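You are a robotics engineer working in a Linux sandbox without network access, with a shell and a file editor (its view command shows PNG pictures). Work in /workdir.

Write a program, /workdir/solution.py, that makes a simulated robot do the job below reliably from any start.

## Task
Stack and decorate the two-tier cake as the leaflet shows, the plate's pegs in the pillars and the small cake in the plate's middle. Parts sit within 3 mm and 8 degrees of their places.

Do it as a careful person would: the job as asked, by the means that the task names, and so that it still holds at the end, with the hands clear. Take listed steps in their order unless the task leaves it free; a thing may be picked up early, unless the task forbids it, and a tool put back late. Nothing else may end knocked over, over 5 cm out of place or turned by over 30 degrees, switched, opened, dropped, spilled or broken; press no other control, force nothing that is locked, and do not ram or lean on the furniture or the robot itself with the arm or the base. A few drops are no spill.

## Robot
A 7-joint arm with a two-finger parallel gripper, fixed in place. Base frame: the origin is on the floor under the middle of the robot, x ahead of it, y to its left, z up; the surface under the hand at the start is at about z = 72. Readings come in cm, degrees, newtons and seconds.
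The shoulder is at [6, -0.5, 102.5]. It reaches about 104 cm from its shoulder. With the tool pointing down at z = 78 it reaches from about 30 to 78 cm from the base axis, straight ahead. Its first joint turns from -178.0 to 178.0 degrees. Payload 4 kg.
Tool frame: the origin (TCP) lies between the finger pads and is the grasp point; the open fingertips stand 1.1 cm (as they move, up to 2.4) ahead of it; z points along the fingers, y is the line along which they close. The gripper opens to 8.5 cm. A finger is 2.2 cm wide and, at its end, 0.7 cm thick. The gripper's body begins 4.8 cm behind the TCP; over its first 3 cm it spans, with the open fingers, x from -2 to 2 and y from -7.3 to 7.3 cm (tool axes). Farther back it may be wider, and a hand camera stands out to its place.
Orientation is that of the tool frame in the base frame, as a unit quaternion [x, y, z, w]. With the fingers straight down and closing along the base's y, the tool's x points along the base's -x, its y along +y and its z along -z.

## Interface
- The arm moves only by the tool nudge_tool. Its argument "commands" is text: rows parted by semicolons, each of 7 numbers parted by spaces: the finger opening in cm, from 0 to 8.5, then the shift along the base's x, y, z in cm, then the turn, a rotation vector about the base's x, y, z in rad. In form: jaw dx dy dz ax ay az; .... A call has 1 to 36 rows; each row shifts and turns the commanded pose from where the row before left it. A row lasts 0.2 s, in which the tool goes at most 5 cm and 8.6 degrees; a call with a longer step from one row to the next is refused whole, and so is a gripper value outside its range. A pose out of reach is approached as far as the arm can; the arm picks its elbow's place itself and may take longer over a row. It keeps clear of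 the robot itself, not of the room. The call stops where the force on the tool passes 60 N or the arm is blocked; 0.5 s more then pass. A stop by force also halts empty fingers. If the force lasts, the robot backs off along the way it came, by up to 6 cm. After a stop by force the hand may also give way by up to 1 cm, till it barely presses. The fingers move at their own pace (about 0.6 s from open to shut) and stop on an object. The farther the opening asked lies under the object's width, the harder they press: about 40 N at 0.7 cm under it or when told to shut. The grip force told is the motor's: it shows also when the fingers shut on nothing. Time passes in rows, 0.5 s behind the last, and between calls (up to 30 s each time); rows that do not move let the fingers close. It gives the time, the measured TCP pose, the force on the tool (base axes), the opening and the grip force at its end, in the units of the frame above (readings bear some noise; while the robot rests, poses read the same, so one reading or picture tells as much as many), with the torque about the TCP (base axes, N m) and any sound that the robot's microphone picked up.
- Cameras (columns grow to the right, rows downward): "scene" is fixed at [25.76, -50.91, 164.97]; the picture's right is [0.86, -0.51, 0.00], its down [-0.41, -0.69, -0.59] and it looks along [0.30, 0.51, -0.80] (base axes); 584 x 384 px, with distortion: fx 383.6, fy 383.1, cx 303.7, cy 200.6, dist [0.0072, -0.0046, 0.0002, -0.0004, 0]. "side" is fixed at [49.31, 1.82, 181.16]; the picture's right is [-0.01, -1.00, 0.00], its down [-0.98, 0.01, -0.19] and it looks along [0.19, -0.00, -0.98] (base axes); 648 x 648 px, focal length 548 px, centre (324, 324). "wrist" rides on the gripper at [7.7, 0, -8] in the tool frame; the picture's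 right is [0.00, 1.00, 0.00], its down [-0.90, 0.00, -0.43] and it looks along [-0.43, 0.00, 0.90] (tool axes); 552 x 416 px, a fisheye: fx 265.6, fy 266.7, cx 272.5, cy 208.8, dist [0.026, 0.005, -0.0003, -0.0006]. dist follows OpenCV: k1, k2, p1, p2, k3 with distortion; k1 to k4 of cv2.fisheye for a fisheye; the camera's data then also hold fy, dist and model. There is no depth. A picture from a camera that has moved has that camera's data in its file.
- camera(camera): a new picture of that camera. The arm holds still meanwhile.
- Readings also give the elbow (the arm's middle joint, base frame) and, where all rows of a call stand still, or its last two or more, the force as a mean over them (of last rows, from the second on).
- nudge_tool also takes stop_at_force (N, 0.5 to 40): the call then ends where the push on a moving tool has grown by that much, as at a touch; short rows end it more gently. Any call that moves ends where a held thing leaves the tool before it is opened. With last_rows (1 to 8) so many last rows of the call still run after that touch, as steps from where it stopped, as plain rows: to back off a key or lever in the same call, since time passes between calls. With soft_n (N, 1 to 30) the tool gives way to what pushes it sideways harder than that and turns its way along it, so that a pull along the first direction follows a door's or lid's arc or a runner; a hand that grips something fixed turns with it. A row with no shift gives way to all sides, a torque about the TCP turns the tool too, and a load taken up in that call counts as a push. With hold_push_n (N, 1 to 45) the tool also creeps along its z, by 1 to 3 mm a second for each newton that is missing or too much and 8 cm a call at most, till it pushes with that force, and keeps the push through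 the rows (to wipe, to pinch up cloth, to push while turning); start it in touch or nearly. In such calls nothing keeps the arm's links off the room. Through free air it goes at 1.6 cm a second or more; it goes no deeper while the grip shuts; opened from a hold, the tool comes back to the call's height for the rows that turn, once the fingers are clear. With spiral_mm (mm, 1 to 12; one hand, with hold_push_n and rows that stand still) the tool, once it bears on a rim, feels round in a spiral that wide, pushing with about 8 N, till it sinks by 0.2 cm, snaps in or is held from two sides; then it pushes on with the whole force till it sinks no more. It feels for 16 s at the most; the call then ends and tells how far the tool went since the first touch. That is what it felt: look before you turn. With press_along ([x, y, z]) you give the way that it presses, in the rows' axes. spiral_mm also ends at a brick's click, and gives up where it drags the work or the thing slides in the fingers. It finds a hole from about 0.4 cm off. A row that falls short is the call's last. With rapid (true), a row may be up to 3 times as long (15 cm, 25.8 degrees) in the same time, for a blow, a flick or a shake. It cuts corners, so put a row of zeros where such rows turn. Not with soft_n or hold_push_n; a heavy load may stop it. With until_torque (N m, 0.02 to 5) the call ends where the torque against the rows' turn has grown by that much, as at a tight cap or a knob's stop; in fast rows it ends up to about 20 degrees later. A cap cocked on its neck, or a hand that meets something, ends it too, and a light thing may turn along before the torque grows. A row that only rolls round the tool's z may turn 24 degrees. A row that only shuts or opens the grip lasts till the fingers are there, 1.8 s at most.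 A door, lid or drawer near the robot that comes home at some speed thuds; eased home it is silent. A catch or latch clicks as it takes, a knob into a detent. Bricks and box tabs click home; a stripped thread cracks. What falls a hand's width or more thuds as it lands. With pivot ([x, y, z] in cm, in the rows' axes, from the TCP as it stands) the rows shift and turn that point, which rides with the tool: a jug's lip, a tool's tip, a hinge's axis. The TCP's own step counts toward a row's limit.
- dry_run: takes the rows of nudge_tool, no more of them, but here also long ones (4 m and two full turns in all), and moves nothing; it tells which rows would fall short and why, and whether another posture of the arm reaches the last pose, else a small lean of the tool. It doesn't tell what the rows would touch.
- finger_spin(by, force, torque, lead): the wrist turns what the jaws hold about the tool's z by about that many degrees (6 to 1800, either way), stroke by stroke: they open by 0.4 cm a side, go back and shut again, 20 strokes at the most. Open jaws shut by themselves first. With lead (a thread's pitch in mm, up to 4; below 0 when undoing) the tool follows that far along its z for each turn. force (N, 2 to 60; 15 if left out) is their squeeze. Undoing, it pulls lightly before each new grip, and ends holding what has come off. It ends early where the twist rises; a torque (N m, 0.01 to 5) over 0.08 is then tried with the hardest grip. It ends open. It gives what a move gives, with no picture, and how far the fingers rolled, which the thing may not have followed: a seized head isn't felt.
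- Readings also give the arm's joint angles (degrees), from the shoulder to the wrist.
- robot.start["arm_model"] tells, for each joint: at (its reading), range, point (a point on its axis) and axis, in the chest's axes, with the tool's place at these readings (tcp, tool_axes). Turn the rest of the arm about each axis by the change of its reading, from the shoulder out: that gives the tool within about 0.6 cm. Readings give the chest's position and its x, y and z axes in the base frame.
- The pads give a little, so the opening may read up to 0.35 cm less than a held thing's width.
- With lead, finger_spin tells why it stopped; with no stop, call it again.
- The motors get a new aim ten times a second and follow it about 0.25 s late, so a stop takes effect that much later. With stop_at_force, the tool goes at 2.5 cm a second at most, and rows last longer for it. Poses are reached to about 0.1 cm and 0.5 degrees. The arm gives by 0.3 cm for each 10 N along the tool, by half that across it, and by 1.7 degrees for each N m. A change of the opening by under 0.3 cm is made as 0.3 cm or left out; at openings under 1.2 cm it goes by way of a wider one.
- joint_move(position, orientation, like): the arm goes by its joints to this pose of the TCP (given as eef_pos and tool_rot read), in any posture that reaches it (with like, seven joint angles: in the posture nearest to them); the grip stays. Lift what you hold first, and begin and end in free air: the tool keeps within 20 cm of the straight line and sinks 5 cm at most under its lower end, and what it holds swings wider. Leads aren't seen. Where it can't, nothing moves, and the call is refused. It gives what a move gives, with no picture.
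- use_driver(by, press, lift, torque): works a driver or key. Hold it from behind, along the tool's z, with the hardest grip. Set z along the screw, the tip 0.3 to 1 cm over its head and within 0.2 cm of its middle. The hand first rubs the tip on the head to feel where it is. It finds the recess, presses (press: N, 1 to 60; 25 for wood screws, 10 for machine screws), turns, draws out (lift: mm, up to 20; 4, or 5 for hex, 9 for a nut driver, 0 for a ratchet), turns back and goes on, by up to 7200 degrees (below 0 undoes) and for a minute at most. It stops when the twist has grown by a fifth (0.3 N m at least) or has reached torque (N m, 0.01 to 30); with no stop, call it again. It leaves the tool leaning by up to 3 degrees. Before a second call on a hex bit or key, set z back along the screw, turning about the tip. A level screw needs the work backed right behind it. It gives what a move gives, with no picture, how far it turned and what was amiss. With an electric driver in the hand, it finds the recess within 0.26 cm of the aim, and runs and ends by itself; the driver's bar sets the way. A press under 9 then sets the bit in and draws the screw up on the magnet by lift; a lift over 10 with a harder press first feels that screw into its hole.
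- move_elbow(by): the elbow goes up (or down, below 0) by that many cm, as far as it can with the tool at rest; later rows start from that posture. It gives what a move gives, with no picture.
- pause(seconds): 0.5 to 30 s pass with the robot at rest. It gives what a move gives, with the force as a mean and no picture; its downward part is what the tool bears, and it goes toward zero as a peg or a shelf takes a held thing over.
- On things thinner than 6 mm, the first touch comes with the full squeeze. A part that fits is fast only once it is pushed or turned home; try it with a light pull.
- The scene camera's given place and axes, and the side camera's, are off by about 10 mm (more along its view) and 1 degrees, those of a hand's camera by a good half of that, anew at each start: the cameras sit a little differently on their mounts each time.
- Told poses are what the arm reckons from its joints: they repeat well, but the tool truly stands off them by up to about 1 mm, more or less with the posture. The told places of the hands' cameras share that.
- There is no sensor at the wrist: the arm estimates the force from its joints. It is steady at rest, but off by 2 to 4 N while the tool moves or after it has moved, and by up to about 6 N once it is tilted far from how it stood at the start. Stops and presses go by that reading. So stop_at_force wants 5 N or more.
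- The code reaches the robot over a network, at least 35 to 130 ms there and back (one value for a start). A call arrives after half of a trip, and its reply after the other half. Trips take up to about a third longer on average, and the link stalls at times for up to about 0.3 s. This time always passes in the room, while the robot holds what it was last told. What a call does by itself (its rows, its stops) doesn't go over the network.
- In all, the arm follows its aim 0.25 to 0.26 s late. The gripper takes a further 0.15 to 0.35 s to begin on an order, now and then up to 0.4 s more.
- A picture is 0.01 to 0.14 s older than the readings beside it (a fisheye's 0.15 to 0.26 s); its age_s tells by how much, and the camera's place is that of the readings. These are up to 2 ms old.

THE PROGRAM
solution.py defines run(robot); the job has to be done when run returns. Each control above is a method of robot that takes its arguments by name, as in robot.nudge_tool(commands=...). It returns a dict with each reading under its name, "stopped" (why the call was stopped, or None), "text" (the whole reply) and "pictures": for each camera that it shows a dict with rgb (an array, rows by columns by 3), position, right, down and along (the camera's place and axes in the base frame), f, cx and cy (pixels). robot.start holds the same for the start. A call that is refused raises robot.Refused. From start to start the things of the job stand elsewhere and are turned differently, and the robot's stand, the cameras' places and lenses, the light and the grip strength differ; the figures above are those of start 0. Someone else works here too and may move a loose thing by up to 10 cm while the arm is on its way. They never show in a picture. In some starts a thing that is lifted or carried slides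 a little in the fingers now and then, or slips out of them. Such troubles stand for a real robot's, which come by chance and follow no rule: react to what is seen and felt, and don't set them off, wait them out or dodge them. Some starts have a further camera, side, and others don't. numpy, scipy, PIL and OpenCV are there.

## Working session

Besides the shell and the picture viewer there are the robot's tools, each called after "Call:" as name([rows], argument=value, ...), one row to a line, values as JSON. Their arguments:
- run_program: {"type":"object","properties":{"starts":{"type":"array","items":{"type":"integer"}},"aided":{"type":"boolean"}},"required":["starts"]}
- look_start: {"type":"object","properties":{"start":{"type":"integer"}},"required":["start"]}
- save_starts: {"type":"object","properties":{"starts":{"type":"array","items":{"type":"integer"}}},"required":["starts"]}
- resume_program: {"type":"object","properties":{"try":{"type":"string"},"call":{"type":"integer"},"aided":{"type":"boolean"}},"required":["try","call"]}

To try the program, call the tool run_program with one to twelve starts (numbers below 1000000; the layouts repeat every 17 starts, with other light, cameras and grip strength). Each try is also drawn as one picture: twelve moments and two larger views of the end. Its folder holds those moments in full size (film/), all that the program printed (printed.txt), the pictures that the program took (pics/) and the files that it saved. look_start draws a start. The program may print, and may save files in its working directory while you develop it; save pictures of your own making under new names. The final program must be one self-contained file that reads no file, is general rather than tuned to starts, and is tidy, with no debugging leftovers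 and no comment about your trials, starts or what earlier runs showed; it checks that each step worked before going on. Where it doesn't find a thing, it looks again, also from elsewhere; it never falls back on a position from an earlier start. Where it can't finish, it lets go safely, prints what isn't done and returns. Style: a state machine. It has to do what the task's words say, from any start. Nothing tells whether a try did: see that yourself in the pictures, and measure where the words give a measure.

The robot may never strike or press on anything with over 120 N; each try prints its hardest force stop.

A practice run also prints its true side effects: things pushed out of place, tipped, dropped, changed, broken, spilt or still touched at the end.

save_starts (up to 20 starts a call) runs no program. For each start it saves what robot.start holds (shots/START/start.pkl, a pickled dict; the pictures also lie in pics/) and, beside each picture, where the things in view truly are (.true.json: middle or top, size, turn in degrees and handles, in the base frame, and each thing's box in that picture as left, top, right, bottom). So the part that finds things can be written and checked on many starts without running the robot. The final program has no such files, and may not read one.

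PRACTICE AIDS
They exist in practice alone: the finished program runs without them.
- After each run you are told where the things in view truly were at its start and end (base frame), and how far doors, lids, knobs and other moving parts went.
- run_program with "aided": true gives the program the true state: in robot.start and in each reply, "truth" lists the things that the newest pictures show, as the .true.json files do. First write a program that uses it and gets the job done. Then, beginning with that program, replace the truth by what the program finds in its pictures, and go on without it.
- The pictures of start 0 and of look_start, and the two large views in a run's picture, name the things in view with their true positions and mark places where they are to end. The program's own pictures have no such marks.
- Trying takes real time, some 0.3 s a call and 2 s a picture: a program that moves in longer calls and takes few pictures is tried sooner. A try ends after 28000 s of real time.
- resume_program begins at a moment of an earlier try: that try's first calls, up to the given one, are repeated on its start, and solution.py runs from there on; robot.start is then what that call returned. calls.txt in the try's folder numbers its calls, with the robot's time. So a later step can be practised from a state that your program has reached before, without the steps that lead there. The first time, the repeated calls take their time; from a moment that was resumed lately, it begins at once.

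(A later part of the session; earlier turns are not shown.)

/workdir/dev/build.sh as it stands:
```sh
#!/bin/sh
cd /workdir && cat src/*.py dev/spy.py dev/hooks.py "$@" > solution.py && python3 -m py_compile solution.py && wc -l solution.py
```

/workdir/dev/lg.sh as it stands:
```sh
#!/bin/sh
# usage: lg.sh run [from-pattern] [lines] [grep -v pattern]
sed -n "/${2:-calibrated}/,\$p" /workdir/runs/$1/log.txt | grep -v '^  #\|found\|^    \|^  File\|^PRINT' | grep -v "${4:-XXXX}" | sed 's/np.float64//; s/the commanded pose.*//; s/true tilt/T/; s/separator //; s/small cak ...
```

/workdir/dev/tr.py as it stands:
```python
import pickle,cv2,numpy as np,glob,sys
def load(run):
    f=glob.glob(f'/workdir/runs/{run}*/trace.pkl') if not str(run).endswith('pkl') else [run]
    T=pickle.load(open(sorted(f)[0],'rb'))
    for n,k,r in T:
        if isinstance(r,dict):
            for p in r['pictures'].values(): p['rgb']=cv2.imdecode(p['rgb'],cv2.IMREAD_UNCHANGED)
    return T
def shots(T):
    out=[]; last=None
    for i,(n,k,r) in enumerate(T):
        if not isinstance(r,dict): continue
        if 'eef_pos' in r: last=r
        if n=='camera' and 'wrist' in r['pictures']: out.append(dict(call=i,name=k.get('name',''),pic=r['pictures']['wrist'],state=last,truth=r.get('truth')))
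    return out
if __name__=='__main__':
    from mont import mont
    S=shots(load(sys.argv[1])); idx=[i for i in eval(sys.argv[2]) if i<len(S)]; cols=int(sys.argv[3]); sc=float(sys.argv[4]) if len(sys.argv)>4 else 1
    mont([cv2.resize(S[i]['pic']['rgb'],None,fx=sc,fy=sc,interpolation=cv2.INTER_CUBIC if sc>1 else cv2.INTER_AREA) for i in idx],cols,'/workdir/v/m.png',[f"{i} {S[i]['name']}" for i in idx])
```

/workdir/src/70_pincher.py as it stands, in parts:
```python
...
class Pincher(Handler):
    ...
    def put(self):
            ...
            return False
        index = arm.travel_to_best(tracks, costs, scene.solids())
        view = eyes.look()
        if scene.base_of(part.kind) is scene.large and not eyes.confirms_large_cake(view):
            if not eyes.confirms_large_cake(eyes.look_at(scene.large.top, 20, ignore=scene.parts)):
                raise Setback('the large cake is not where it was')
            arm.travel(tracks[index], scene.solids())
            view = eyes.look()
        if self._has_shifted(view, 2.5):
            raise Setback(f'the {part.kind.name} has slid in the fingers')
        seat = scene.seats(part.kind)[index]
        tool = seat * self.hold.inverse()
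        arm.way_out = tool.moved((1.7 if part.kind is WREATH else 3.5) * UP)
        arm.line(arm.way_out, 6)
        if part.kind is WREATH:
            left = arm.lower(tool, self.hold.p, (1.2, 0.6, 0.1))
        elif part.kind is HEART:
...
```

```bash
cd /workdir && for r in runs/039_* runs/04*; do echo "$r: $(grep 'SETBACK' $r/log.txt | sed 's/@ SETBACK the //' | cut -c1-60 | uniq -c | sed 's/  */ /g' | tr '\n' ';' | cut -c1-500)"; done; sed -i 's/if self._has_shifted(view, 2.5):/if self._has_shifted(view, 1.2):/' src/70_pincher.py; sh dev/build.sh
```

```text
runs/039_start0: 
runs/039_start12:  2 fingers met something beside the pillar; 10 hand met something beside the small cake;
runs/039_start13:  1 pillar does not go in; 1 small cake is not seen on the plate; 1 arm refuses a move; 2 small cake is not seen on the plate; 1 arm refuses a move;
runs/039_start15:  1 rose has slid in the fingers; 1 pillar has slid in the fingers; 1 plate has slipped out; 4 plate and its pegs are not seen between the fingers; 1 small cake is not seen between the fingers; 1 heart misses its hole;
runs/039_start16:  1 pillar has slid in the fingers; 1 small cake is not seen on the plate;
runs/039_start9:  1 arm refuses a move; 1 fingers missed the plate; 2 pegs do not go into the pillars;
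runs/040_start12:  2 fingers met something beside the pillar; 1 plate and its pegs are not seen between the fingers;
runs/040_start34:  1 pillar does not go in; 2 hand met something beside the small cake; 2 small cake cannot be pushed to a holder; 1 hand met something beside the small cake; 1 small cake cannot be pushed to a holder; 2 hand met something beside the small cake; 2 small cake cannot be pushed to a holder; 1 hand met something beside the small cake; 1 small cake cannot be pushed to a holder; 2 hand met something beside the small cake; 1 small cake cannot be pushed to a holder;
runs/040_start39:  2 small cake has slipped out;
runs/040_start41: 
runs/040_start47:  1 plate has slid in the fingers; 1 pegs do not go into the pillars; 1 arm stopped on its way (the held thing left the tool; the co; 12 @ SETBACK no separator plate is seen;
runs/040_start9: 
runs/041_start47:  1 @ SETBACK no separator plate is seen; 1 heart misses its hole; 1 heart does not go in; 1 heart misses its hole;
2406 solution.py
```

Call:
run_program(starts=[51,52,53,54,55,56,57,58,59], aided=true)

```text
start 51: the program ran to its end; ended at 1232 s after 876 calls; force stops 0; side effects: none; picture: runs/042_start51/film.png
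truly, at the start (base frame, cm): large iced cake middle [72.5, -3.7, 76.8], turned -4.0 degrees; cake pillar middle [70.9, 10.8, 74.1], turned 157.0 degrees; cake pillar middle [68.9, 21.9, 74.1], turned -133.0 degrees; cake pillar middle [57.8, -6.9, 74.1], turned -88.0 degrees; cake pillar middle [52.1, -4.7, 74.1], turned 131.0 degrees; sugar rose middle [59.0, -26.9, 75.3], turned 50.0 degrees; separator plate middle [50.0, 21.4, 73.7], turned -135.0 degrees; small iced cake middle [58.4, -39.6, 75.6], turned -118.0 degrees; sugar wreath middle [73.0, -36.6, 73.6], turned 149.0 degrees; heart topper middle [52.2, -19.8, 73.7], turned 122.0 degrees; green prep board middle [64.4, -3.0, 73.6], turned -90.0 degrees
truly, at the end (base frame, cm): large iced cake middle [72.5, -3.7, 76.8], turned -4.0 degrees; cake pillar middle [75.6, -7.3, 82.7], turned 153.0 degrees; cake pillar middle [76.1, -0.5, 82.7], turned 49.0 degrees; cake pillar middle [69.3, -0.1, 82.7], turned 94.0 degrees; cake pillar middle [68.9, -6.9, 82.7], turned 77.0 degrees; sugar rose middle [72.5, -3.7, 81.0], turned 105.0 degrees; separator plate middle [72.4, -3.7, 86.4], turned 176.0 degrees; small iced cake middle [72.4, -3.7, 89.8], turned -110.0 degrees; sugar wreath middle [72.3, -3.8, 93.1], turned -175.0 degrees; heart topper middle [72.3, -3.7, 94.2], turned 86.0 degrees; two-tier cake leaflet middle [95.7, 3.1, 100.5], turned -93.0 degrees; green prep board middle [64.4, -3.0, 73.6], turned -90.0 degrees; pasta roller crank middle [95.3, -29.5, 92.8], turned to -0.0 degrees (shut 0.0, open 360.0)
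truly, parts that move: pasta roller crank turns from 0 (shut) to 360 (open) degrees: -0 at the start, -0 to -0 on the way, -0 at the end; pasta roller front roll turns from 0 (shut) to 360 (open) degrees: 0 at the start, 0 to 0 on the way, 0 at the end; pasta roller back roll turns from 0 (shut) to 360 (open) degrees: -0 at the start, -0 to -0 on the way, -0 at the end; cooking apple basket slides from 0 (shut) to 250 (open) mm: 0 at the start, 0 to 0 on the way, 0 at the end
Setback: the pillar does not go in.
Setback: the hand met something beside the small cake.
Setback: the wreath has slid in the fingers.
Setback: the heart has slid in the fingers.
The cake is stacked and decorated.

start 52: the program ran to its end; ended at 1128 s after 782 calls; force stops 0; side effects: none; picture: runs/042_start52/film.png
truly, at the start (base frame, cm): large iced cake middle [51.5, -5.3, 76.8], turned -92.0 degrees; cake pillar middle [59.1, 10.1, 74.1], turned 160.0 degrees; cake pillar middle [60.4, 19.4, 74.1], turned -151.0 degrees; cake pillar middle [56.8, 26.9, 74.1], turned 176.0 degrees; cake pillar middle [54.4, -21.0, 74.1], turned -43.0 degrees; sugar rose middle [45.2, -21.1, 75.3], turned 22.0 degrees; separator plate middle [43.4, 15.4, 73.7], turned -165.0 degrees; small iced cake middle [39.9, -37.9, 75.6], turned 95.0 degrees; sugar wreath middle [58.4, -35.8, 73.6], turned -177.0 degrees; heart topper middle [59.9, -23.0, 73.7], turned 75.0 degrees; green prep board middle [53.0, -5.3, 73.6], turned -92.0 degrees; two-tier cake leaflet middle [88.7, 8.2, 100.6], turned -92.0 degrees
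truly, at the end (base frame, cm): large iced cake middle [51.5, -5.2, 76.8], turned -92.0 degrees; cake pillar middle [54.9, -8.7, 82.7], turned 110.0 degrees; cake pillar middle [48.1, -8.5, 82.7], turned 100.0 degrees; cake pillar middle [55.0, -1.9, 82.7], turned 21.0 degrees; cake pillar middle [48.2, -1.7, 82.7], turned 14.0 degrees; sugar rose middle [51.6, -5.2, 81.0], turned 45.0 degrees; separator plate middle [51.5, -5.3, 86.4], turned 179.0 degrees; small iced cake middle [51.6, -5.2, 89.8], turned 102.0 degrees; sugar wreath middle [51.6, -5.3, 93.1], turned 179.0 degrees; heart topper middle [51.6, -5.3, 94.2], turned -1.0 degrees; two-tier cake leaflet middle [88.7, 8.2, 100.6], turned -92.0 degrees; green prep board middle [53.0, -5.3, 73.6], turned -92.0 degrees
truly, parts that move: pasta roller crank turns from 0 (shut) to 360 (open) degrees: -0 at the start, -0 to -0 on the way, -0 at the end; pasta roller front roll turns from 0 (shut) to 360 (open) degrees: 0 at the start, 0 to 0 on the way, 0 at the end; pasta roller back roll turns from 0 (shut) to 360 (open) degrees: -0 at the start, -0 to -0 on the way, -0 at the end; cooking apple basket slides from 0 (shut) to 250 (open) mm: 0 at the start, 0 to 0 on the way, 0 at the end
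The cake is stacked and decorated.

start 53: the program ran to its end; ended at 1385 s after 969 calls; force stops 0; side effects: none; picture: runs/042_start53/film.png
truly, at the start (base frame, cm): large iced cake middle [45.3, 1.2, 76.8], turned -89.0 degrees; cake pillar middle [52.5, 29.5, 74.1], turned -90.0 degrees; cake pillar middle [51.0, 18.2, 74.1], turned -61.0 degrees; cake pillar middle [55.2, 14.4, 74.1], turned -158.0 degrees; cake pillar middle [48.8, 14.3, 74.1], turned 121.0 degrees; sugar rose middle [31.4, 8.6, 75.3], turned 9.0 degrees; separator plate middle [35.2, 26.9, 73.7], turned 101.0 degrees; small iced cake middle [45.7, -26.5, 75.6], turned -171.0 degrees; sugar wreath middle [57.7, -26.4, 73.6], turned 110.0 degrees; heart topper middle [51.4, -12.9, 73.7], turned 56.0 degrees
truly, at the end (base frame, cm): large iced cake middle [45.4, 1.5, 76.8], turned -89.0 degrees; cake pillar middle [48.7, 5.0, 82.7], turned 25.0 degrees; cake pillar middle [48.8, -1.8, 82.7], turned 59.0 degrees; cake pillar middle [41.9, 4.9, 82.7], turned 9.0 degrees; cake pillar middle [42.0, -1.9, 82.7], turned -97.0 degrees; sugar rose middle [45.4, 1.6, 81.0], turned -9.0 degrees; separator plate middle [45.4, 1.6, 86.4], turned 91.0 degrees; small iced cake middle [45.4, 1.5, 89.8], turned -167.0 degrees; sugar wreath middle [45.4, 1.4, 93.1], turned 124.0 degrees; heart topper middle [45.4, 1.6, 94.2], turned 0.0 degrees; green prep board middle [46.8, 1.7, 73.6], turned -89.0 degrees
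truly, parts that move: pasta roller crank turns from 0 (shut) to 360 (open) degrees: -0 at the start, -0 to -0 on the way, -0 at the end; pasta roller back roll turns from 0 (shut) to 360 (open) degrees: -0 at the start, -0 to -0 on the way, -0 at the end; pasta roller front roll turns from 0 (shut) to 360 (open) degrees: 0 at the start, 0 to 0 on the way, 0 at the end; cooking apple basket slides from 0 (shut) to 250 (open) mm: 0 at the start, 0 to 0 on the way, 0 at the end
Setback: the pillar does not go in.
Setback: the arm stopped on its way (the held thing left the tool; the commanded pose is now the measured one).
Setback: there is no clear way to a pose.
Setback: the pillar has slid in the fingers.
Setback: the fingers missed the wreath.
Setback: the wreath does not go in.
Setback: the wreath has slid in the fingers.
Setback: the heart misses its hole.
The cake is stacked and decorated.

start 54: the program ran to its end; ended at 1075 s after 752 calls; force stops 0; side effects: none; picture: runs/042_start54/film.png
truly, at the start (base frame, cm): large iced cake middle [52.5, -7.5, 76.8], turned -90.0 degrees; cake pillar middle [54.0, 8.6, 74.1], turned 124.0 degrees; cake pillar middle [48.1, 26.2, 74.1], turned -73.0 degrees; cake pillar middle [59.2, 17.6, 74.1], turned 61.0 degrees; cake pillar middle [54.7, 24.0, 74.1], turned -147.0 degrees; sugar rose middle [59.6, -42.9, 75.3], turned -32.0 degrees; separator plate middle [41.3, 14.0, 73.7], turned -81.0 degrees; small iced cake middle [43.9, -30.3, 75.6], turned -41.0 degrees; sugar wreath middle [63.6, -30.2, 73.6], turned -69.0 degrees; heart topper middle [55.4, -24.4, 73.7], turned -14.0 degrees; two-tier cake leaflet middle [89.3, 2.0, 100.6], turned -91.0 degrees; green prep board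 middle [54.0, -7.5, 73.6], turned -90.0 degrees
truly, at the end (base frame, cm): large iced cake middle [52.7, -7.4, 76.8], turned -90.0 degrees; cake pillar middle [56.1, -10.8, 82.7], turned 159.0 degrees; cake pillar middle [49.3, -4.1, 82.7], turned 8.0 degrees; cake pillar middle [49.3, -10.8, 82.7], turned 7.0 degrees; cake pillar middle [56.0, -4.0, 82.7], turned 22.0 degrees; sugar rose middle [52.7, -7.4, 81.0], turned -54.0 degrees; separator plate middle [52.7, -7.4, 86.4], turned -90.0 degrees; small iced cake middle [52.7, -7.4, 89.8], turned -35.0 degrees; sugar wreath middle [52.7, -7.4, 93.1], turned -102.0 degrees; heart topper middle [52.6, -7.4, 94.2], turned 1.0 degrees; green prep board middle [54.1, -7.4, 73.6], turned -90.0 degrees
truly, parts that move: pasta roller crank turns from 0 (shut) to 360 (open) degrees: -0 at the start, -0 to -0 on the way, -0 at the end; cooking apple basket slides from 0 (shut) to 250 (open) mm: 0 at the start, 0 to 0 on the way, 0 at the end; pasta roller front roll turns from 0 (shut) to 360 (open) degrees: 0 at the start, 0 to 0 on the way, 0 at the end; pasta roller back roll turns from 0 (shut) to 360 (open) degrees: -0 at the start, -0 to -0 on the way, -0 at the end
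The cake is stacked and decorated.

start 55: the program ran to its end; ended at 1462 s after 1064 calls; force stops 0; side effects: none; picture: runs/042_start55/film.png
truly, at the start (base frame, cm): large iced cake middle [64.9, 2.2, 76.8], turned 95.0 degrees; cake pillar middle [64.6, 15.9, 74.1], turned 74.0 degrees; cake pillar middle [67.9, 21.6, 74.1], turned -25.0 degrees; cake pillar middle [71.6, 21.5, 77.2], turned -89.0 degrees; cake pillar middle [47.2, 0.9, 74.1], turned 178.0 degrees; sugar rose middle [52.0, -12.4, 75.3], turned -89.0 degrees; separator plate middle [54.7, 31.0, 73.7], turned 114.0 degrees; small iced cake middle [52.6, -24.1, 75.6], turned 60.0 degrees; sugar wreath middle [70.8, -32.1, 73.6], turned 119.0 degrees; heart topper middle [68.9, -13.0, 73.7], turned 39.0 degrees
truly, at the end (base frame, cm): large iced cake middle [65.0, 2.3, 76.8], turned 95.0 degrees; cake pillar middle [61.3, 5.4, 82.7], turned 90.0 degrees; cake pillar middle [61.9, -1.4, 82.7], turned 101.0 degrees; cake pillar middle [68.1, 6.0, 82.7], turned -129.0 degrees; cake pillar middle [68.7, -0.8, 82.7], turned 162.0 degrees; sugar rose middle [65.0, 2.3, 81.0], turned 172.0 degrees; separator plate middle [64.9, 2.3, 86.4], turned 95.0 degrees; small iced cake middle [65.1, 2.3, 89.8], turned 57.0 degrees; sugar wreath middle [65.0, 2.4, 93.1], turned 143.0 degrees; heart topper middle [65.0, 2.3, 94.2], turned 4.0 degrees; two-tier cake leaflet middle [98.0, 13.4, 100.6], turned -88.0 degrees; green prep board middle [62.5, 1.9, 73.6], turned -89.0 degrees
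truly, parts that move: pasta roller crank turns from 0 (shut) to 360 (open) degrees: -0 at the start, -0 to -0 on the way, -0 at the end; pasta roller front roll turns from 0 (shut) to 360 (open) degrees: 0 at the start, 0 to 0 on the way, 0 at the end; pasta roller back roll turns from 0 (shut) to 360 (open) degrees: -0 at the start, -0 to -0 on the way, -0 at the end; cooking apple basket slides from 0 (shut) to 250 (open) mm: 0 at the start, 0 to 0 on the way, 0 at the end
Setback: the rose is not where it was.
Setback: there is no clear way to a pose.
Setback: there is no clear way to a pose.
Setback: there is no clear way to a pose.
Setback: there is no clear way to a pose.
Setback: there is no clear way to a pose.
Setback: there is no clear way to a pose.
Setback: there is no clear way to a pose.
Setback: there is no clear way to a pose.
The cake is stacked and decorated.

start 56: the program ran to its end; ended at 1286 s after 921 calls; force stops 0; side effects: none; picture: runs/042_start56/film.png
truly, at the start (base frame, cm): large iced cake middle [59.2, -6.0, 76.8], turned 175.0 degrees; cake pillar middle [76.7, -8.9, 74.1], turned -99.0 degrees; cake pillar middle [74.1, 25.0, 74.1], turned 15.0 degrees; cake pillar middle [78.1, -2.3, 74.1], turned -122.0 degrees; cake pillar middle [62.9, -17.4, 74.1], turned 128.0 degrees; sugar rose middle [68.9, -37.2, 75.3], turned 10.0 degrees; separator plate middle [57.4, 16.3, 73.7], turned -136.0 degrees; small iced cake middle [55.5, -32.7, 75.6], turned -154.0 degrees; sugar wreath middle [76.3, -36.3, 73.6], turned -56.0 degrees; heart topper middle [75.1, -23.0, 73.7], turned -115.0 degrees; green prep board middle [67.7, -6.6, 73.6], turned -93.0 degrees; sugared doughnut middle [67.8, -61.9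, 88.8]
truly, at the end (base frame, cm): large iced cake middle [59.4, -6.0, 76.8], turned 175.0 degrees; cake pillar middle [55.7, -9.1, 82.7], turned 27.0 degrees; cake pillar middle [63.0, -2.9, 82.7], turned 62.0 degrees; cake pillar middle [62.4, -9.7, 82.7], turned 97.0 degrees; cake pillar middle [56.3, -2.3, 82.7], turned -156.0 degrees; sugar rose middle [59.4, -6.0, 81.0], turned 114.0 degrees; separator plate middle [59.4, -6.0, 86.4], turned 175.0 degrees; small iced cake middle [59.5, -5.9, 89.8], turned -153.0 degrees; sugar wreath middle [59.6, -5.8, 93.1], turned -62.0 degrees; heart topper middle [59.6, -6.0, 94.2], turned 175.0 degrees
truly, parts that move: pasta roller crank turns from 0 (shut) to 360 (open) degrees: -0 at the start, -0 to -0 on the way, -0 at the end; cooking apple basket slides from 0 (shut) to 250 (open) mm: 0 at the start, 0 to 0 on the way, 0 at the end; pasta roller back roll turns from 0 (shut) to 360 (open) degrees: -0 at the start, -0 to -0 on the way, -0 at the end; pasta roller front roll turns from 0 (shut) to 360 (open) degrees: 0 at the start, 0 to 0 on the way, 0 at the end
Setback: the pillar has slid in the fingers.
Setback: the pillar has slid in the fingers.
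Setback: the plate has slid in the fingers.
The cake is stacked and decorated.

start 57: the program ran to its end; ended at 1258 s after 820 calls; force stops 0; side effects: none; picture: runs/042_start57/film.png
truly, at the start (base frame, cm): large iced cake middle [46.6, -14.3, 76.8], turned -90.0 degrees; cake pillar middle [54.8, 18.7, 74.1], turned 115.0 degrees; cake pillar middle [59.0, 14.6, 74.1], turned -73.0 degrees; cake pillar middle [54.7, 3.5, 74.1], turned -25.0 degrees; cake pillar middle [55.4, -0.9, 74.1], turned -57.0 degrees; sugar rose middle [47.7, -29.3, 75.5], turned -90.0 degrees; separator plate middle [42.9, 10.3, 73.7], turned -170.0 degrees; small iced cake middle [41.3, -43.4, 75.6], turned -104.0 degrees; sugar wreath middle [55.5, -32.1, 73.6], turned 90.0 degrees; heart topper middle [41.2, -32.8, 73.7], turned 141.0 degrees; green prep board middle [48.1, -14.3, 73.6], turned -90.0 degrees; sugared doughnut middle [47.8, -71.9, 88.8]
truly, at the end (base frame, cm): large iced cake middle [46.6, -14.3, 76.8], turned -90.0 degrees; cake pillar middle [43.2, -11.0, 82.7], turned -7.0 degrees; cake pillar middle [43.2, -17.8, 82.7], turned -7.0 degrees; cake pillar middle [50.0, -17.7, 82.7], turned 158.0 degrees; cake pillar middle [50.0, -10.9, 82.7], turned 54.0 degrees; sugar rose middle [46.6, -14.3, 81.0], turned -19.0 degrees; separator plate middle [46.7, -14.3, 86.4], turned -179.0 degrees; small iced cake middle [46.7, -14.3, 89.8], turned -110.0 degrees; sugar wreath middle [46.7, -14.3, 93.1], turned 87.0 degrees; heart topper middle [46.6, -14.3, 94.2], turned 0.0 degrees; green prep board middle [48.1, -14.3, 73.6], turned -90.0 degrees
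truly, parts that move: pasta roller crank turns from 0 (shut) to 360 (open) degrees: -0 at the start, -0 to -0 on the way, -0 at the end; cooking apple basket slides from 0 (shut) to 250 (open) mm: 0 at the start, 0 to 0 on the way, 0 at the end
Setback: the pillar does not go in.
The cake is stacked and decorated.

start 58: the program ran to its end; ended at 1387 s after 989 calls; force stops 0; side effects: none; picture: runs/042_start58/film.png
truly, at the start (base frame, cm): large iced cake middle [59.8, 1.4, 76.8], turned -91.0 degrees; cake pillar middle [67.8, 22.7, 74.1], turned 5.0 degrees; cake pillar middle [63.5, 26.3, 74.1], turned -2.0 degrees; cake pillar middle [62.7, 33.8, 74.1], turned -55.0 degrees; cake pillar middle [69.3, 30.8, 74.1], turned 55.0 degrees; sugar rose middle [55.7, -34.4, 75.3], turned 80.0 degrees; separator plate middle [49.4, 26.7, 73.7], turned -75.0 degrees; small iced cake middle [52.9, -16.7, 75.6], turned 3.0 degrees; sugar wreath middle [70.0, -29.4, 73.6], turned 87.0 degrees; heart topper middle [66.6, -14.4, 73.7], turned 37.0 degrees; green prep board middle [61.3, 1.3, 73.6], turned -91.0 degrees
truly, at the end (base frame, cm): large iced cake middle [60.1, 1.4, 76.8], turned -90.0 degrees; cake pillar middle [56.6, 4.8, 82.7], turned 68.0 degrees; cake pillar middle [63.4, 4.8, 82.7], turned 49.0 degrees; cake pillar middle [63.4, -2.0, 82.7], turned 112.0 degrees; cake pillar middle [56.6, -2.0, 82.7], turned 157.0 degrees; sugar rose middle [60.0, 1.4, 81.0], turned 85.0 degrees; separator plate middle [59.9, 1.4, 86.4], turned -90.0 degrees; small iced cake middle [59.9, 1.5, 89.8], turned -2.0 degrees; sugar wreath middle [60.0, 1.6, 93.1], turned 101.0 degrees; heart topper middle [59.9, 1.5, 94.2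], turned -2.0 degrees; green prep board middle [61.4, 1.4, 73.6], turned -91.0 degrees
truly, parts that move: pasta roller crank turns from 0 (shut) to 360 (open) degrees: -0 at the start, -0 to -0 on the way, -0 at the end; cooking apple basket slides from 0 (shut) to 250 (open) mm: 0 at the start, 0 to 0 on the way, 0 at the end; pasta roller front roll turns from 0 (shut) to 360 (open) degrees: 0 at the start, 0 to 0 on the way, 0 at the end
Setback: the fingers met something beside the heart.
Setback: the fingers met something beside the heart.
Setback: the fingers met something beside the heart.
Setback: the heart misses its hole.
The cake is stacked and decorated.

start 59: the program ran to its end; ended at 1016 s after 630 calls; force stops 0; side effects: none; picture: runs/042_start59/film.png
truly, at the start (base frame, cm): large iced cake middle [51.8, -3.8, 76.8], turned 87.0 degrees; cake pillar middle [56.2, 29.0, 74.1], turned 142.0 degrees; cake pillar middle [57.9, 22.6, 74.1], turned -16.0 degrees; cake pillar middle [51.2, 15.8, 74.1], turned 122.0 degrees; cake pillar middle [56.4, 9.7, 74.1], turned -59.0 degrees; sugar rose middle [50.8, -35.1, 75.3], turned 97.0 degrees; separator plate middle [41.9, 21.7, 73.7], turned -55.0 degrees; small iced cake middle [56.3, -24.9, 75.6], turned 157.0 degrees; sugar wreath middle [58.1, -37.2, 73.6], turned -27.0 degrees; heart topper middle [41.7, -38.9, 73.3], turned 171.0 degrees; green prep board middle [49.1, -3.5, 73.6], turned -92.0 degrees; two-tier cake leaflet middle [82.4, 10.2, 100.6], turned -85.0 degrees; pasta roller crank middle [80.3, -29.5, 92.8], turned to -0.0 degrees (shut 0.0, open 360.0); bench cloth middle [92.3, -1.3, 87.1], its own corners [[85.5, 7.1, 87.3], [85.0, -8.7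, 87.1], [98.7, -9.5, 87.1], [99.2, 6.3, 87.1]], 100% lying open
truly, at the end (base frame, cm): large iced cake middle [52.3, -5.1, 76.8], turned 83.0 degrees; cake pillar middle [56.2, 28.9, 74.1], turned 142.0 degrees; cake pillar middle [46.4, 12.7, 74.1], turned -89.0 degrees; cake pillar middle [55.2, -8.8, 82.7], turned -40.0 degrees; cake pillar middle [94.3, 3.3, 21.1], turned 54.0 degrees; sugar rose middle [52.3, -5.0, 81.0], turned 111.0 degrees; separator plate middle [41.9, 21.7, 73.7], turned -55.0 degrees; small iced cake middle [56.3, -24.9, 75.6], turned 157.0 degrees; sugar wreath middle [58.1, -37.2, 73.6], turned -27.0 degrees; heart topper middle [41.7, -38.9, 73.3], turned 171.0 degrees; green prep board middle [49.1, -3.5, 73.6], turned -92.0 degrees; two-tier cake leaflet middle [82.4, 10.2, 100.6], turned -85.0 degrees; pasta roller crank middle [80.3, -29.5, 92.8], turned to -0.0 degrees (shut 0.0, open 360.0)
truly, parts that move: pasta roller crank turns from 0 (shut) to 360 (open) degrees: -0 at the start, -0 to -0 on the way, -0 at the end; pasta roller front roll turns from 0 (shut) to 360 (open) degrees: 0 at the start, 0 to 0 on the way, 0 at the end; pasta roller back roll turns from 0 (shut) to 360 (open) degrees: -0 at the start, -0 to -0 on the way, -0 at the end
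Setback: the pillar has slid in the fingers.
Setback: the pillar has slid in the fingers.
Setback: the pillar has slid in the fingers.
Setback: the pillar does not sit in its place.
Setback: the pillar is not where it was.
Setback: the pillar has slid in the fingers.
Setback: the pillar has slid in the fingers.
Setback: the pillar has slid in the fingers.
Setback: the pillar has slid in the fingers.
Setback: the pillar does not go in.
Setback: the large cake is not where it was.
Setback: the large cake is not where it was.
Setback: the large cake is not where it was.
Not done: pillar, separator plate, small cake, wreath, heart.
```

```bash
cd /workdir && sh dev/lg.sh 042_start59 "== take pillar" 150 "plan\|dots\|choose"
```

```text
== take pillar [51.29 15.79 74.24] call 109 pic 21
fit pillar pics [21, 22] shares [0.99 0.85] moved [-0.02 -0.01 -0.05] turn 1.0 at [51.27 15.77 74.19] tilt 92 err [0.07 -0.03 0.09] T 91 yaw 122.0
fit pillar pics [21, 22] shares [0.93 0.75] moved [-0.01 -0.01 -0.07] turn 1.2 at [56.4 9.7 74.19] tilt 90 err [0. -0. 0.09] T 90 yaw -59.0
fit pillar pics [21, 22] shares [1. 0.86] moved [0. 0.05 -0.12] turn 0.3 at [57.99 22.67 74.16] tilt 91 err [0.09 0.07 0.06] T 91 yaw -16.0
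fit pillar pics [21, 22, 23] shares [0.98 0.84 0.97] moved [0.01 -0.01 0.05] turn 0.9 at [51.28 15.77 74.2] tilt 91 err [0.08 -0.03 0.1] T 91 yaw 122.0
creep left 0.03 (0,0,4) (3,1,-2) (0,2,2) [-0.5 0.6 0.6] None
pinch True 1.63 20.4 [49.97 15.01 75.59] [-0.5 0.7 0.7] True
hold pillar [-1.5 -0.03 1.46] z [1. -0.01 -0.] x [-0.01 -1. 0.] at [51.28 15.78 74.15] tilt 91 err [0.08 -0.02 0.05] T 91 yaw 122.0 my yaw -57.8
== measure pillar [51.28 15.78 74.15] call 130 pic 24
fit pillar pics [24] shares [1.] moved [-0. 0. 0.] turn 0.0 at [43.52 8.82 80.1] tilt 91 err [0.02 0.02 0.1] T 91 yaw 122.0
hold pillar [-1.46 -0. 1.35] z [1. -0. -0.] x [-0. -1. 0.] at [43.52 8.82 80.1] tilt 91 err [0.02 0.02 0.1] T 91 yaw 122.0 my yaw -58.0
== put pillar [51.28 15.78 74.15] call 134 pic 25
fit large cake pics [25] shares [0.54] moved [0. 0.01 0.01] turn 0.0 at [51.82 -3.78 76.89] tilt 0 err [0.02 0.02 0.09] T 0 yaw 87.0
drift 5.0
SETBACK the pillar has slid in the fingers
== recover pillar [51.28 15.78 74.15] call 142 pic 26
== measure pillar [51.28 15.78 74.15] call 144 pic 26
fit pillar pics [26] shares [1.] moved [0. -0. -0.] turn 0.0 at [42.23 -16.37 79.82] tilt 70 err [0.03 -0.07 0.12] T 70 yaw -26.0
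hold pillar [-1.61 0.04 1.59] z [1. 0. -0.] x [0. -1. 0.] at [42.23 -16.37 79.82] tilt 70 err [0.03 -0.07 0.12] T 70 yaw -26.0 my yaw 149.5
== put pillar [51.28 15.78 74.15] call 151 pic 27
fit large cake pics [27] shares [0.52] moved [-0.02 0.01 0.01] turn 0.0 at [51.8 -3.77 76.89] tilt 0 err [-0. 0.03 0.09] T 0 yaw 87.0
drift 1.0
creep left 0.04 (3,-4,7) (6,9,2) (-1,-3,-7) (-9,-12,8) (1,-8,-3) (2,2,-3) [-4.5 -0.7 2.3] None
drift 1.0
in hand at [55.06 -7.3 82.81] tilt 0 err [-0.14 -0.2 0.11] T 1 yaw -36.0 seat [55.05 -7.34 78.74]
== release pillar [55.05 -7.34 82.74] call 167 pic 29
== check pillar [55.05 -7.34 82.74] call 171 pic 29
== take pillar [56.41 9.7 74.15] call 182 pic 31
fit pillar pics [31, 32] shares [0.9 0.77] moved [0.01 -0.01 0.] turn 0.9 at [56.42 9.69 74.15] tilt 90 err [0.02 -0.01 0.05] T 90 yaw -59.0
fit pillar pics [31, 32, 33] shares [0.92 0.77 0.7] moved [-0.02 -0.01 0.03] turn 0.6 at [56.41 9.68 74.18] tilt 90 err [0.01 -0.02 0.08] T 90 yaw -59.0
creep left 0.04 (1,4,0) (-5,6,-1) (3,-1,2) [-0.2 -0.2 0.5] None
pinch True 1.63 19.8 [57.12 10.11 75.56] [-0.4 -0.4 0.4] True
hold pillar [-0.81 -0.02 1.42] z [1. 0.01 -0.] x [0.01 -1. -0.01] at [56.41 9.69 74.15] tilt 90 err [0.01 -0.01 0.05] T 90 yaw -59.0 my yaw 121.3
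== measure pillar [56.41 9.69 74.15] call 205 pic 34
fit pillar pics [34] shares [1.] moved [0. -0. 0.] turn 0.0 at [51.26 12.15 80.13] tilt 90 err [0.06 -0.05 0.13] T 90 yaw -58.0
hold pillar [-0.77 0.04 1.28] z [1. -0. -0.02] x [-0. -1. -0.01] at [51.26 12.15 80.13] tilt 90 err [0.06 -0.05 0.13] T 90 yaw -58.0 my yaw 121.8
== put pillar [56.41 9.69 74.15] call 209 pic 35
fit large cake pics [35] shares [0.51] moved [0.2 -0.16 0.21] turn 0.2 at [51.77 -3.42 77.09] tilt 0 err [-0.13 0.28 0.29] T 0 yaw 88.0
drift 9.0
SETBACK the pillar has slid in the fingers
== recover pillar [56.41 9.69 74.15] call 216 pic 36
== measure pillar [56.41 9.69 74.15] call 218 pic 36
fit pillar pics [36] shares [0.94] moved [0. 0. -0.] turn 0.0 at [55.13 14.26 79.86] tilt 69 err [0.03 0.06 0.16] T 70 yaw -163.0
hold pillar [-1.19 -0.01 1.39] z [1. -0. -0.01] x [-0. -1. -0.01] at [55.13 14.26 79.86] tilt 69 err [0.03 0.06 0.16] T 70 yaw -163.0 my yaw 30.4
== put pillar [56.41 9.69 74.15] call 225 pic 37
fit large cake pics [37] shares [0.48] moved [0.18 -0.17 0.22] turn 0.3 at [51.75 -3.43 77.1] tilt 0 err [-0.15 0.27 0.3] T 0 yaw 88.0
drift 5.0
SETBACK the pillar has slid in the fingers
== recover pillar [56.41 9.69 74.15] call 232 pic 38
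== measure pillar [56.41 9.69 74.15] call 234 pic 38
fit pillar pics [38] shares [0.96] moved [0. 0. -0.] turn 0.0 at [55.18 13.92 79.86] tilt 70 err [0.08 0.02 0.06] T 70 yaw -163.0
hold pillar [-1.5 -0.02 1.46] z [1. -0. -0.01] x [-0. -1. -0.01] at [55.18 13.92 79.86] tilt 70 err [0.08 0.02 0.06] T 70 yaw -163.0 my yaw 30.2
== put pillar [56.41 9.69 74.15] call 241 pic 39
fit large cake pics [39] shares [0.45] moved [0.18 -0.16 0.21] turn 0.2 at [51.74 -3.42 77.1] tilt 0 err [-0.16 0.28 0.3] T 0 yaw 88.0
drift 1.0
creep left 0.16 (6,2,-4) (8,3,4) (-7,-2,-3) (4,-4,2) (7,-7,-6) (3,-7,15) [0.9 -2.7 1.2] None
drift 2.0
in hand at [55.14 -0.06 82.97] tilt 0 err [-0.16 0.24 0.17] T 1 yaw -171.0 seat [55.13 -0.03 78.74]
== release pillar [55.13 -0.03 82.74] call 257 pic 41
== check pillar [55.13 -0.03 82.74] call 261 pic 41
== take pillar [55.5 -0.37 82.74] call 272 pic 43
fit pillar pics [43, 44] shares [0.38 0.09] moved [-0.07 0.09 0.28] turn 1.0 at [55.43 -0.29 83.02] tilt 1 err [0.03 0.11 0.32] T 0 yaw -175.0
SETBACK the pillar is not where it was
== recover pillar [55.5 -0.37 82.74] call 280 pic 45
== survey pillar [55.5 -0.37 82.74] call 281 pic 45
fit large cake pics [48, 47, 49, 50] shares [0.97 0.93 0.71 0.58] moved [0.01 0.08 0.11] turn 0.0 at [51.95 -3.6 76.99] tilt 0 err [0.05 0. 0.19] T 0 yaw 88.0
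fit large cake pics [54, 53, 51, 55] shares [0.92 0.95 0.73 0.57] moved [0. 0. 0.1] turn 0.0 at [51.94 -3.68 76.98] tilt 0 err [0.04 -0.08 0.18] T 0 yaw 88.0
== take pillar [58.03 22.7 74.3] call 329 pic 57
fit pillar pics [57, 58] shares [0.94 0.78] moved [-0.07 -0.07 -0.08] turn 1.1 at [57.95 22.63 74.21] tilt 91 err [0.05 0.03 0.11] T 91 yaw -16.0
fit pillar pics [57, 58] shares [0.93 0.98] moved [-0.08 -0.08 0.02] turn 1.4 at [56.29 28.95 74.24] tilt 91 err [0.09 -0.05 0.14] T 91 yaw 142.0
fit pillar pics [57, 58, 59] shares [0.96 0.78 0.96] moved [0.02 0.01 0.06] turn 0.3 at [57.96 22.63 74.21] tilt 91 err [0.06 0.03 0.11] T 91 yaw -16.0
creep left 0.08 (-1,3,-1) (0,-6,-2) (-7,3,3) [-0.3 0.5 0.9] None
pinch True 2.11 23.1 [57.1 19.36 75.62] [-0.3 0.3 0.2] True
hold pillar [-3.36 0.03 1.51] z [1. -0. -0.] x [-0. -1. -0.] at [57.96 22.63 74.15] tilt 91 err [0.06 0.03 0.05] T 91 yaw -16.0 my yaw -15.2
== measure pillar [57.96 22.63 74.15] call 354 pic 60
fit pillar pics [60] shares [0.99] moved [-0. 0. 0.] turn 0.0 at [51.63 12.19 80.11] tilt 91 err [0.03 -0.01 0.01] T 91 yaw -15.0
hold pillar [-3.39 0.06 1.4] z [1. -0. 0.01] x [-0. -1. -0.] at [51.63 12.19 80.11] tilt 91 err [0.03 -0.01 0.01] T 91 yaw -15.0 my yaw -15.1
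== put pillar [57.96 22.63 74.15] call 358 pic 61
fit large cake pics [61] shares [0.49] moved [-0.03 -0.05 0.06] turn 0.0 at [51.91 -3.73 76.94] tilt 0 err [0.01 -0.13 0.14] T 0 yaw 88.0
drift 6.1
SETBACK the pillar has slid in the fingers
== recover pillar [57.96 22.63 74.15] call 365 pic 62
== measure pillar [57.96 22.63 74.15] call 367 pic 62
fit pillar pics [62] shares [0.93] moved [0. 0. -0.] turn 0.0 at [53.31 12.94 80.01] tilt 3 err [0.01 0.04 0.11] T 3 yaw 65.0
hold pillar [-3.46 0.03 1.09] z [1. -0. -0.05] x [-0. -1. -0.] at [53.31 12.94 80.01] tilt 3 err [0.01 0.04 0.11] T 3 yaw 65.0 my yaw 42.2
== put pillar [57.96 22.63 74.15] call 373 pic 63
fit large cake pics [63] shares [0.09] moved [-0.04 -0. 0.01] turn 0.0 at [51.9 -3.68 76.89] tilt 0 err [-0. 0.02 0.69] T 1 yaw 88.0
fit large cake pics [64] shares [0.92] moved [0.01 0.06 0.] turn 0.0 at [51.92 -3.68 76.89] tilt 0 err [0.12 0.02 0.09] T 0 yaw 88.0
drift 7.0
SETBACK the pillar has slid in the fingers
== recover pillar [57.96 22.63 74.15] call 393 pic 66
== measure pillar [57.96 22.63 74.15] call 395 pic 66
fit pillar pics [66] shares [0.91] moved [0. 0. 0.] turn 0.0 at [54.11 11.98 80.63] tilt 2 err [0.01 0.08 0.13] T 2 yaw 65.0
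hold pillar [-2.9 0.01 1.07] z [1. -0. -0.09] x [-0. -1. -0.] at [54.11 11.98 80.63] tilt 2 err [0.01 0.08 0.13] T 2 yaw 65.0 my yaw 42.4
== put pillar [57.96 22.63 74.15] call 401 pic 67
fit large cake pics [67] shares [0.04] moved [-0.05 -0.01 0.01] turn 0.0 at [51.86 -3.75 76.89] tilt 0 err [0.06 -0.05 0.69] T 0 yaw 88.0
fit large cake pics [68] shares [0.9] moved [0. 0.05 -0.01] turn 0.0 at [51.86 -3.77 76.87] tilt 0 err [0.06 -0.07 0.07] T 0 yaw 88.0
drift 13.0
SETBACK the pillar has slid in the fingers
== recover pillar [57.96 22.63 74.15] call 421 pic 70
== measure pillar [57.96 22.63 74.15] call 423 pic 70
fit pillar pics [70] shares [0.95] moved [-0. -0. 0.] turn 0.0 at [54.26 11.78 80.83] tilt 0 err [0.06 -0.02 0.03] T 1 yaw 64.0
hold pillar [-2.2 0.02 1.12] z [0.99 0. -0.1] x [0. -1. -0.] at [54.26 11.78 80.83] tilt 0 err [0.06 -0.02 0.03] T 1 yaw 64.0 my yaw 42.0
== put pillar [57.96 22.63 74.15] call 429 pic 71
fit large cake pics [71] shares [0.52] moved [-0.08 -0.04 0.05] turn 0.0 at [51.78 -3.86 76.93] tilt 0 err [-0.02 -0.06 0.13] T 0 yaw 88.0
drift inf
SETBACK the pillar has slid in the fingers
== recover pillar [57.96 22.63 74.15] call 435 pic 72
== survey pillar [57.96 22.63 74.15] call 437 pic 72
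fit large cake pics [75, 74, 76, 72] shares [0.93 0.98 0.62 0.62] moved [-0.02 0.02 0.1] turn 0.0 at [51.84 -3.8 76.98] tilt 0 err [0.04 -0. 0.18] T 0 yaw 88.0
fit large cake pics [81, 80, 82, 83] shares [0.96 0.95 0.69 0.51] moved [-0.03 0.02 0.12] turn 0.0 at [51.83 -3.8 77.] tilt 0 err [0.03 -0. 0.2] T 0 yaw 88.0
== take pillar [43.32 9.92 74.28] call 488 pic 84
fit pillar pics [84, 85] shares [0.97 0.97] moved [-0.01 -0.03 -0.13] turn 0.3 at [43.3 9.89 74.16] tilt 91 err [0. -0.01 0.06] T 91 yaw -159.0
fit pillar pics [84, 85, 86] shares [0.96 0.97 0.96] moved [0.01 0. 0.02] turn 0.4 at [43.31 9.9 74.17] tilt 91 err [0.01 -0. 0.07] T 91 yaw -159.0
creep left 0.12 (5,1,0) (-6,0,-4) (8,-2,9) [0.6 -0.5 1.4] None
pinch True 1.63 20.0 [43.93 8.53 75.66] [0.7 -0.4 1.7] True
hold pillar [-1.5 0.03 1.51] z [1. -0. 0.01] x [-0. -1. -0.] at [43.3 9.9 74.15] tilt 91 err [0. -0. 0.05] T 91 yaw -159.0 my yaw 23.6
== measure pillar [43.3 9.9 74.15] call 511 pic 87
fit pillar pics [87] shares [1.] moved [0. 0. -0.] turn 0.0 at [56.71 10.03 80.03] tilt 91 err [0.01 0.03 0.03] T 91 yaw -159.0
hold pillar [-1.47 -0. 1.5] z [1. 0. 0.02] x [0. -1. -0.] at [56.71 10.03 80.03] tilt 91 err [0.01 0.03 0.03] T 91 yaw -159.0 my yaw 23.6
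== put pillar [43.3 9.9 74.15] call 517 pic 88
fit large cake pics [88] shares [0.71] moved [-0.1 -0.01 0.07] turn 0.1 at [51.75 -3.83 76.95] tilt 0 err [-0.05 -0.03 0.15] T 0 yaw 88.0
drift 1.0
creep left 1.36 (-9,15,-9) (4,1,6) (0,3,5) (2,-11,1) (-1,-9,65) [-1.4 0.8 1.8] stopped in row 3: the force on
drift 6.0
drift inf
in hand at [55.39 -0.76 84.21] tilt 0 err [-0.01 -0.06 -0.19] T 4 yaw -100.0 seat [55.42 -0.59 78.74]
SETBACK the pillar does not go in
== recover pillar [43.3 9.9 74.15] call 537 pic 91
== measure pillar [43.3 9.9 74.15] call 539 pic 91
fit pillar pics [91] shares [0.89] moved [0. 0. 0.] turn 0.0 at [37.97 -2.33 85.42] tilt 3 err [-0.03 0.07 0.12] T 3 yaw -95.0
hold pillar [-1.13 -0.01 1.36] z [1. 0.01 0.07] x [0.01 -1. 0.] at [37.97 -2.33 85.42] tilt 3 err [-0.03 0.07 0.12] T 3 yaw -95.0 my yaw 12.5
== put pillar [43.3 9.9 74.15] call 545 pic 92
fit large cake pics [92] shares [0.08] moved [-0.02 -0.03 0.05] turn 0.0 at [51.84 -3.85 76.94] tilt 0 err [-0.46 1.25 0.14] T 0 yaw 83.0
fit large cake pics [93] shares [0.07] moved [-0. -0.01 -0.] turn 0.0 at [51.86 -3.83 76.88] tilt 0 err [-0.44 1.27 0.08] T 0 yaw 83.0
SETBACK the large cake is not where it was
== recover pillar [43.3 9.9 74.15] call 561 pic 94
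== measure pillar [43.3 9.9 74.15] call 563 pic 94
fit pillar pics [94] shares [1.] moved [-0. 0. 0.] turn 0.0 at [46.58 -22.52 85.11] tilt 81 err [-0.02 -0.02 0.11] T 81 yaw -94.0
hold pillar [-1.16 -0.01 1.25] z [1. 0. 0.08] x [0. -1. -0.] at [46.58 -22.52 85.11] tilt 81 err [-0.02 -0.02 0.11] T 81 yaw -94.0 my yaw 60.4
== put pillar [43.3 9.9 74.15] call 567 pic 95
fit large cake pics [95] shares [0.09] moved [-0.03 -0.03 0.05] turn 0.0 at [51.83 -3.85 76.93] tilt 0 err [-0.47 1.25 0.13] T 0 yaw 83.0
fit large cake pics [96] shares [0.07] moved [-0.01 -0.01 -0.01] turn 0.0 at [51.85 -3.83 76.87] tilt 0 err [-0.45 1.27 0.07] T 0 yaw 83.0
SETBACK the large cake is not where it was
== recover pillar [43.3 9.9 74.15] call 587 pic 97
== measure pillar [43.3 9.9 74.15] call 589 pic 97
fit pillar pics [97] shares [0.98] moved [-0. -0. 0.] turn 0.0 at [46.63 -22.61 85.02] tilt 80 err [0.03 -0.01 0.12] T 81 yaw -86.0
hold pillar [-1.35 0.02 1.3] z [1. 0. 0.07] x [0. -1. -0.] at [46.63 -22.61 85.02] tilt 80 err [0.03 -0.01 0.12] T 81 yaw -86.0 my yaw 59.8
== put pillar [43.3 9.9 74.15] call 593 pic 98
fit large cake pics [98] shares [0.1] moved [-0.02 -0.04 0.07] turn 0.1 at [51.83 -3.86 76.95] tilt 0 err [-0.47 1.24 0.15] T 0 yaw 83.0
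```

```bash
cd /workdir && sh dev/lg.sh 042_start59 "== take rose" 75 "plan\|choose" | grep -n "dots\|==" ; cat dev/rp.py dev/st.py; python3 dev/tr.py 042_start59 "[35,41,43,44]" 2 1.0
```

```text
1:== take rose [50.85 -35.08 75.45] call 57 pic 13
10:== measure rose [50.85 -35.07 75.35] call 78 pic 16
13:== put rose [50.85 -35.07 75.35] call 82 pic 17
14:dots pic 17 z 80.7 [[0.01, -0.03], [-0.01, -0.04], -, -, [-0.01, -0.01]]
20:== release rose [51.81 -3.81 81.09] call 97 pic 19
21:== check rose [51.81 -3.81 81.09] call 101 pic 19
22:dots pic 19 z 80.7 [[0.02, 0.03], [0.0, 0.03], [0.01, 0.02], [-0.01, 0.02]]
24:== take pillar [51.29 15.79 74.24] call 109 pic 21
32:== measure pillar [51.28 15.78 74.15] call 130 pic 24
35:== put pillar [51.28 15.78 74.15] call 134 pic 25
36:dots pic 25 z 80.7 [-, -]
40:== recover pillar [51.28 15.78 74.15] call 142 pic 26
41:== measure pillar [51.28 15.78 74.15] call 144 pic 26
44:== put pillar [51.28 15.78 74.15] call 151 pic 27
45:dots pic 27 z 80.7 [-, -]
51:== release pillar [55.05 -7.34 82.74] call 167 pic 29
52:== check pillar [55.05 -7.34 82.74] call 171 pic 29
53:dots pic 29 z 80.7 [[0.07, 0.14], [0.06, 0.07], [0.13, 0.07]]
54:dots pic 29 z 86.7 [[0.13, 0.14]]
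55:dots pic 30 z 86.7 [[0.17, -0.03]]
56:== take pillar [56.41 9.7 74.15] call 182 pic 31
62:== measure pillar [56.41 9.69 74.15] call 205 pic 34
65:== put pillar [56.41 9.69 74.15] call 209 pic 35
66:dots pic 35 z 80.7 [[-0.32, 0.45], -]
70:== recover pillar [56.41 9.69 74.15] call 216 pic 36
71:== measure pillar [56.41 9.69 74.15] call 218 pic 36
74:== put pillar [56.41 9.69 74.15] call 225 pic 37
75:dots pic 37 z 80.7 [-, -]
import sys,time; sys.path.insert(0,'/workdir/dev')
from ds import *
L=lib(); globals().update({k:v for k,v in L.items() if not k.startswith('__')})
KINDS={k.name:k for k in (PILLAR,HEART,ROSE,WREATH,SMALL,PLATE,LARGE,HOLDER)}
def replay(run):
    d=sorted(glob.glob(f'/workdir/runs/{run}'))[0]
    cam,V=views(L,tr.shots(tr.load(d+'/trace.pkl'))); N=pickle.load(open(d+'/notes.pkl','rb'))
    for n in N:
        if n[0]=='cal': cam.correction=Pose(n[1],n[2]); cam.doubt=0.25
    for i,v in enumerate(V): v.n=i
    return V,N
def fits(run,which,size=220,zoom=2,cols=4,guess=False):
    V,N=replay(run); ims=[]; lab=[]
    for n in N:
        if n[0]=='fit':
            for k,sh in zip(n[2],n[5]):
                if which(n[1],k):
                    ims.append(overlay(L,V[k],KINDS[n[1]],Pose(*n[3 if guess else 4]),size,zoom,(0,0,255) if n[1] in('rose','wreath') else (255,0,0))); lab.append(f'{k} {n[1]} {sh:.2f}')
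    mont(ims,cols,'/workdir/v/m.png',lab)
if __name__=='__main__':
    fits(sys.argv[1],eval('lambda name,k:'+sys.argv[2]),*[eval(a) for a in sys.argv[3:]])
import sys; sys.path.insert(0,'/workdir/dev')
from rp import *
class R_: 
    class Refused(Exception): pass
def state(run,call):
    """a Job with the last noted scene before a call and the arm as it stood then"""
    d=f'/workdir/runs/{run}'; T=pickle.load(open(d+'/trace.pkl','rb')); N=pickle.load(open(d+'/notes.pkl','rb'))
    r=R_(); r.start=T[0][2]; job=Job(r); s=job.scene
    n=[n for n in N if n[0]=='state' and n[1]<=call][-1]
    s.set_board(Pose(*n[2])); furnish(L,s,int(run.split('start')[1])); s.unseen=[]; s.parts=[Part(KINDS[k],Pose(p,Rm),pl) for k,p,Rm,pl in n[3]]; s.large=s.placed(LARGE)[0]
    job.arm._read([t[2] for t in T[:call] if isinstance(t[2],dict) and 'eef_pos' in t[2]][-1]); job.arm.aim=job.arm.pose
    return job
```

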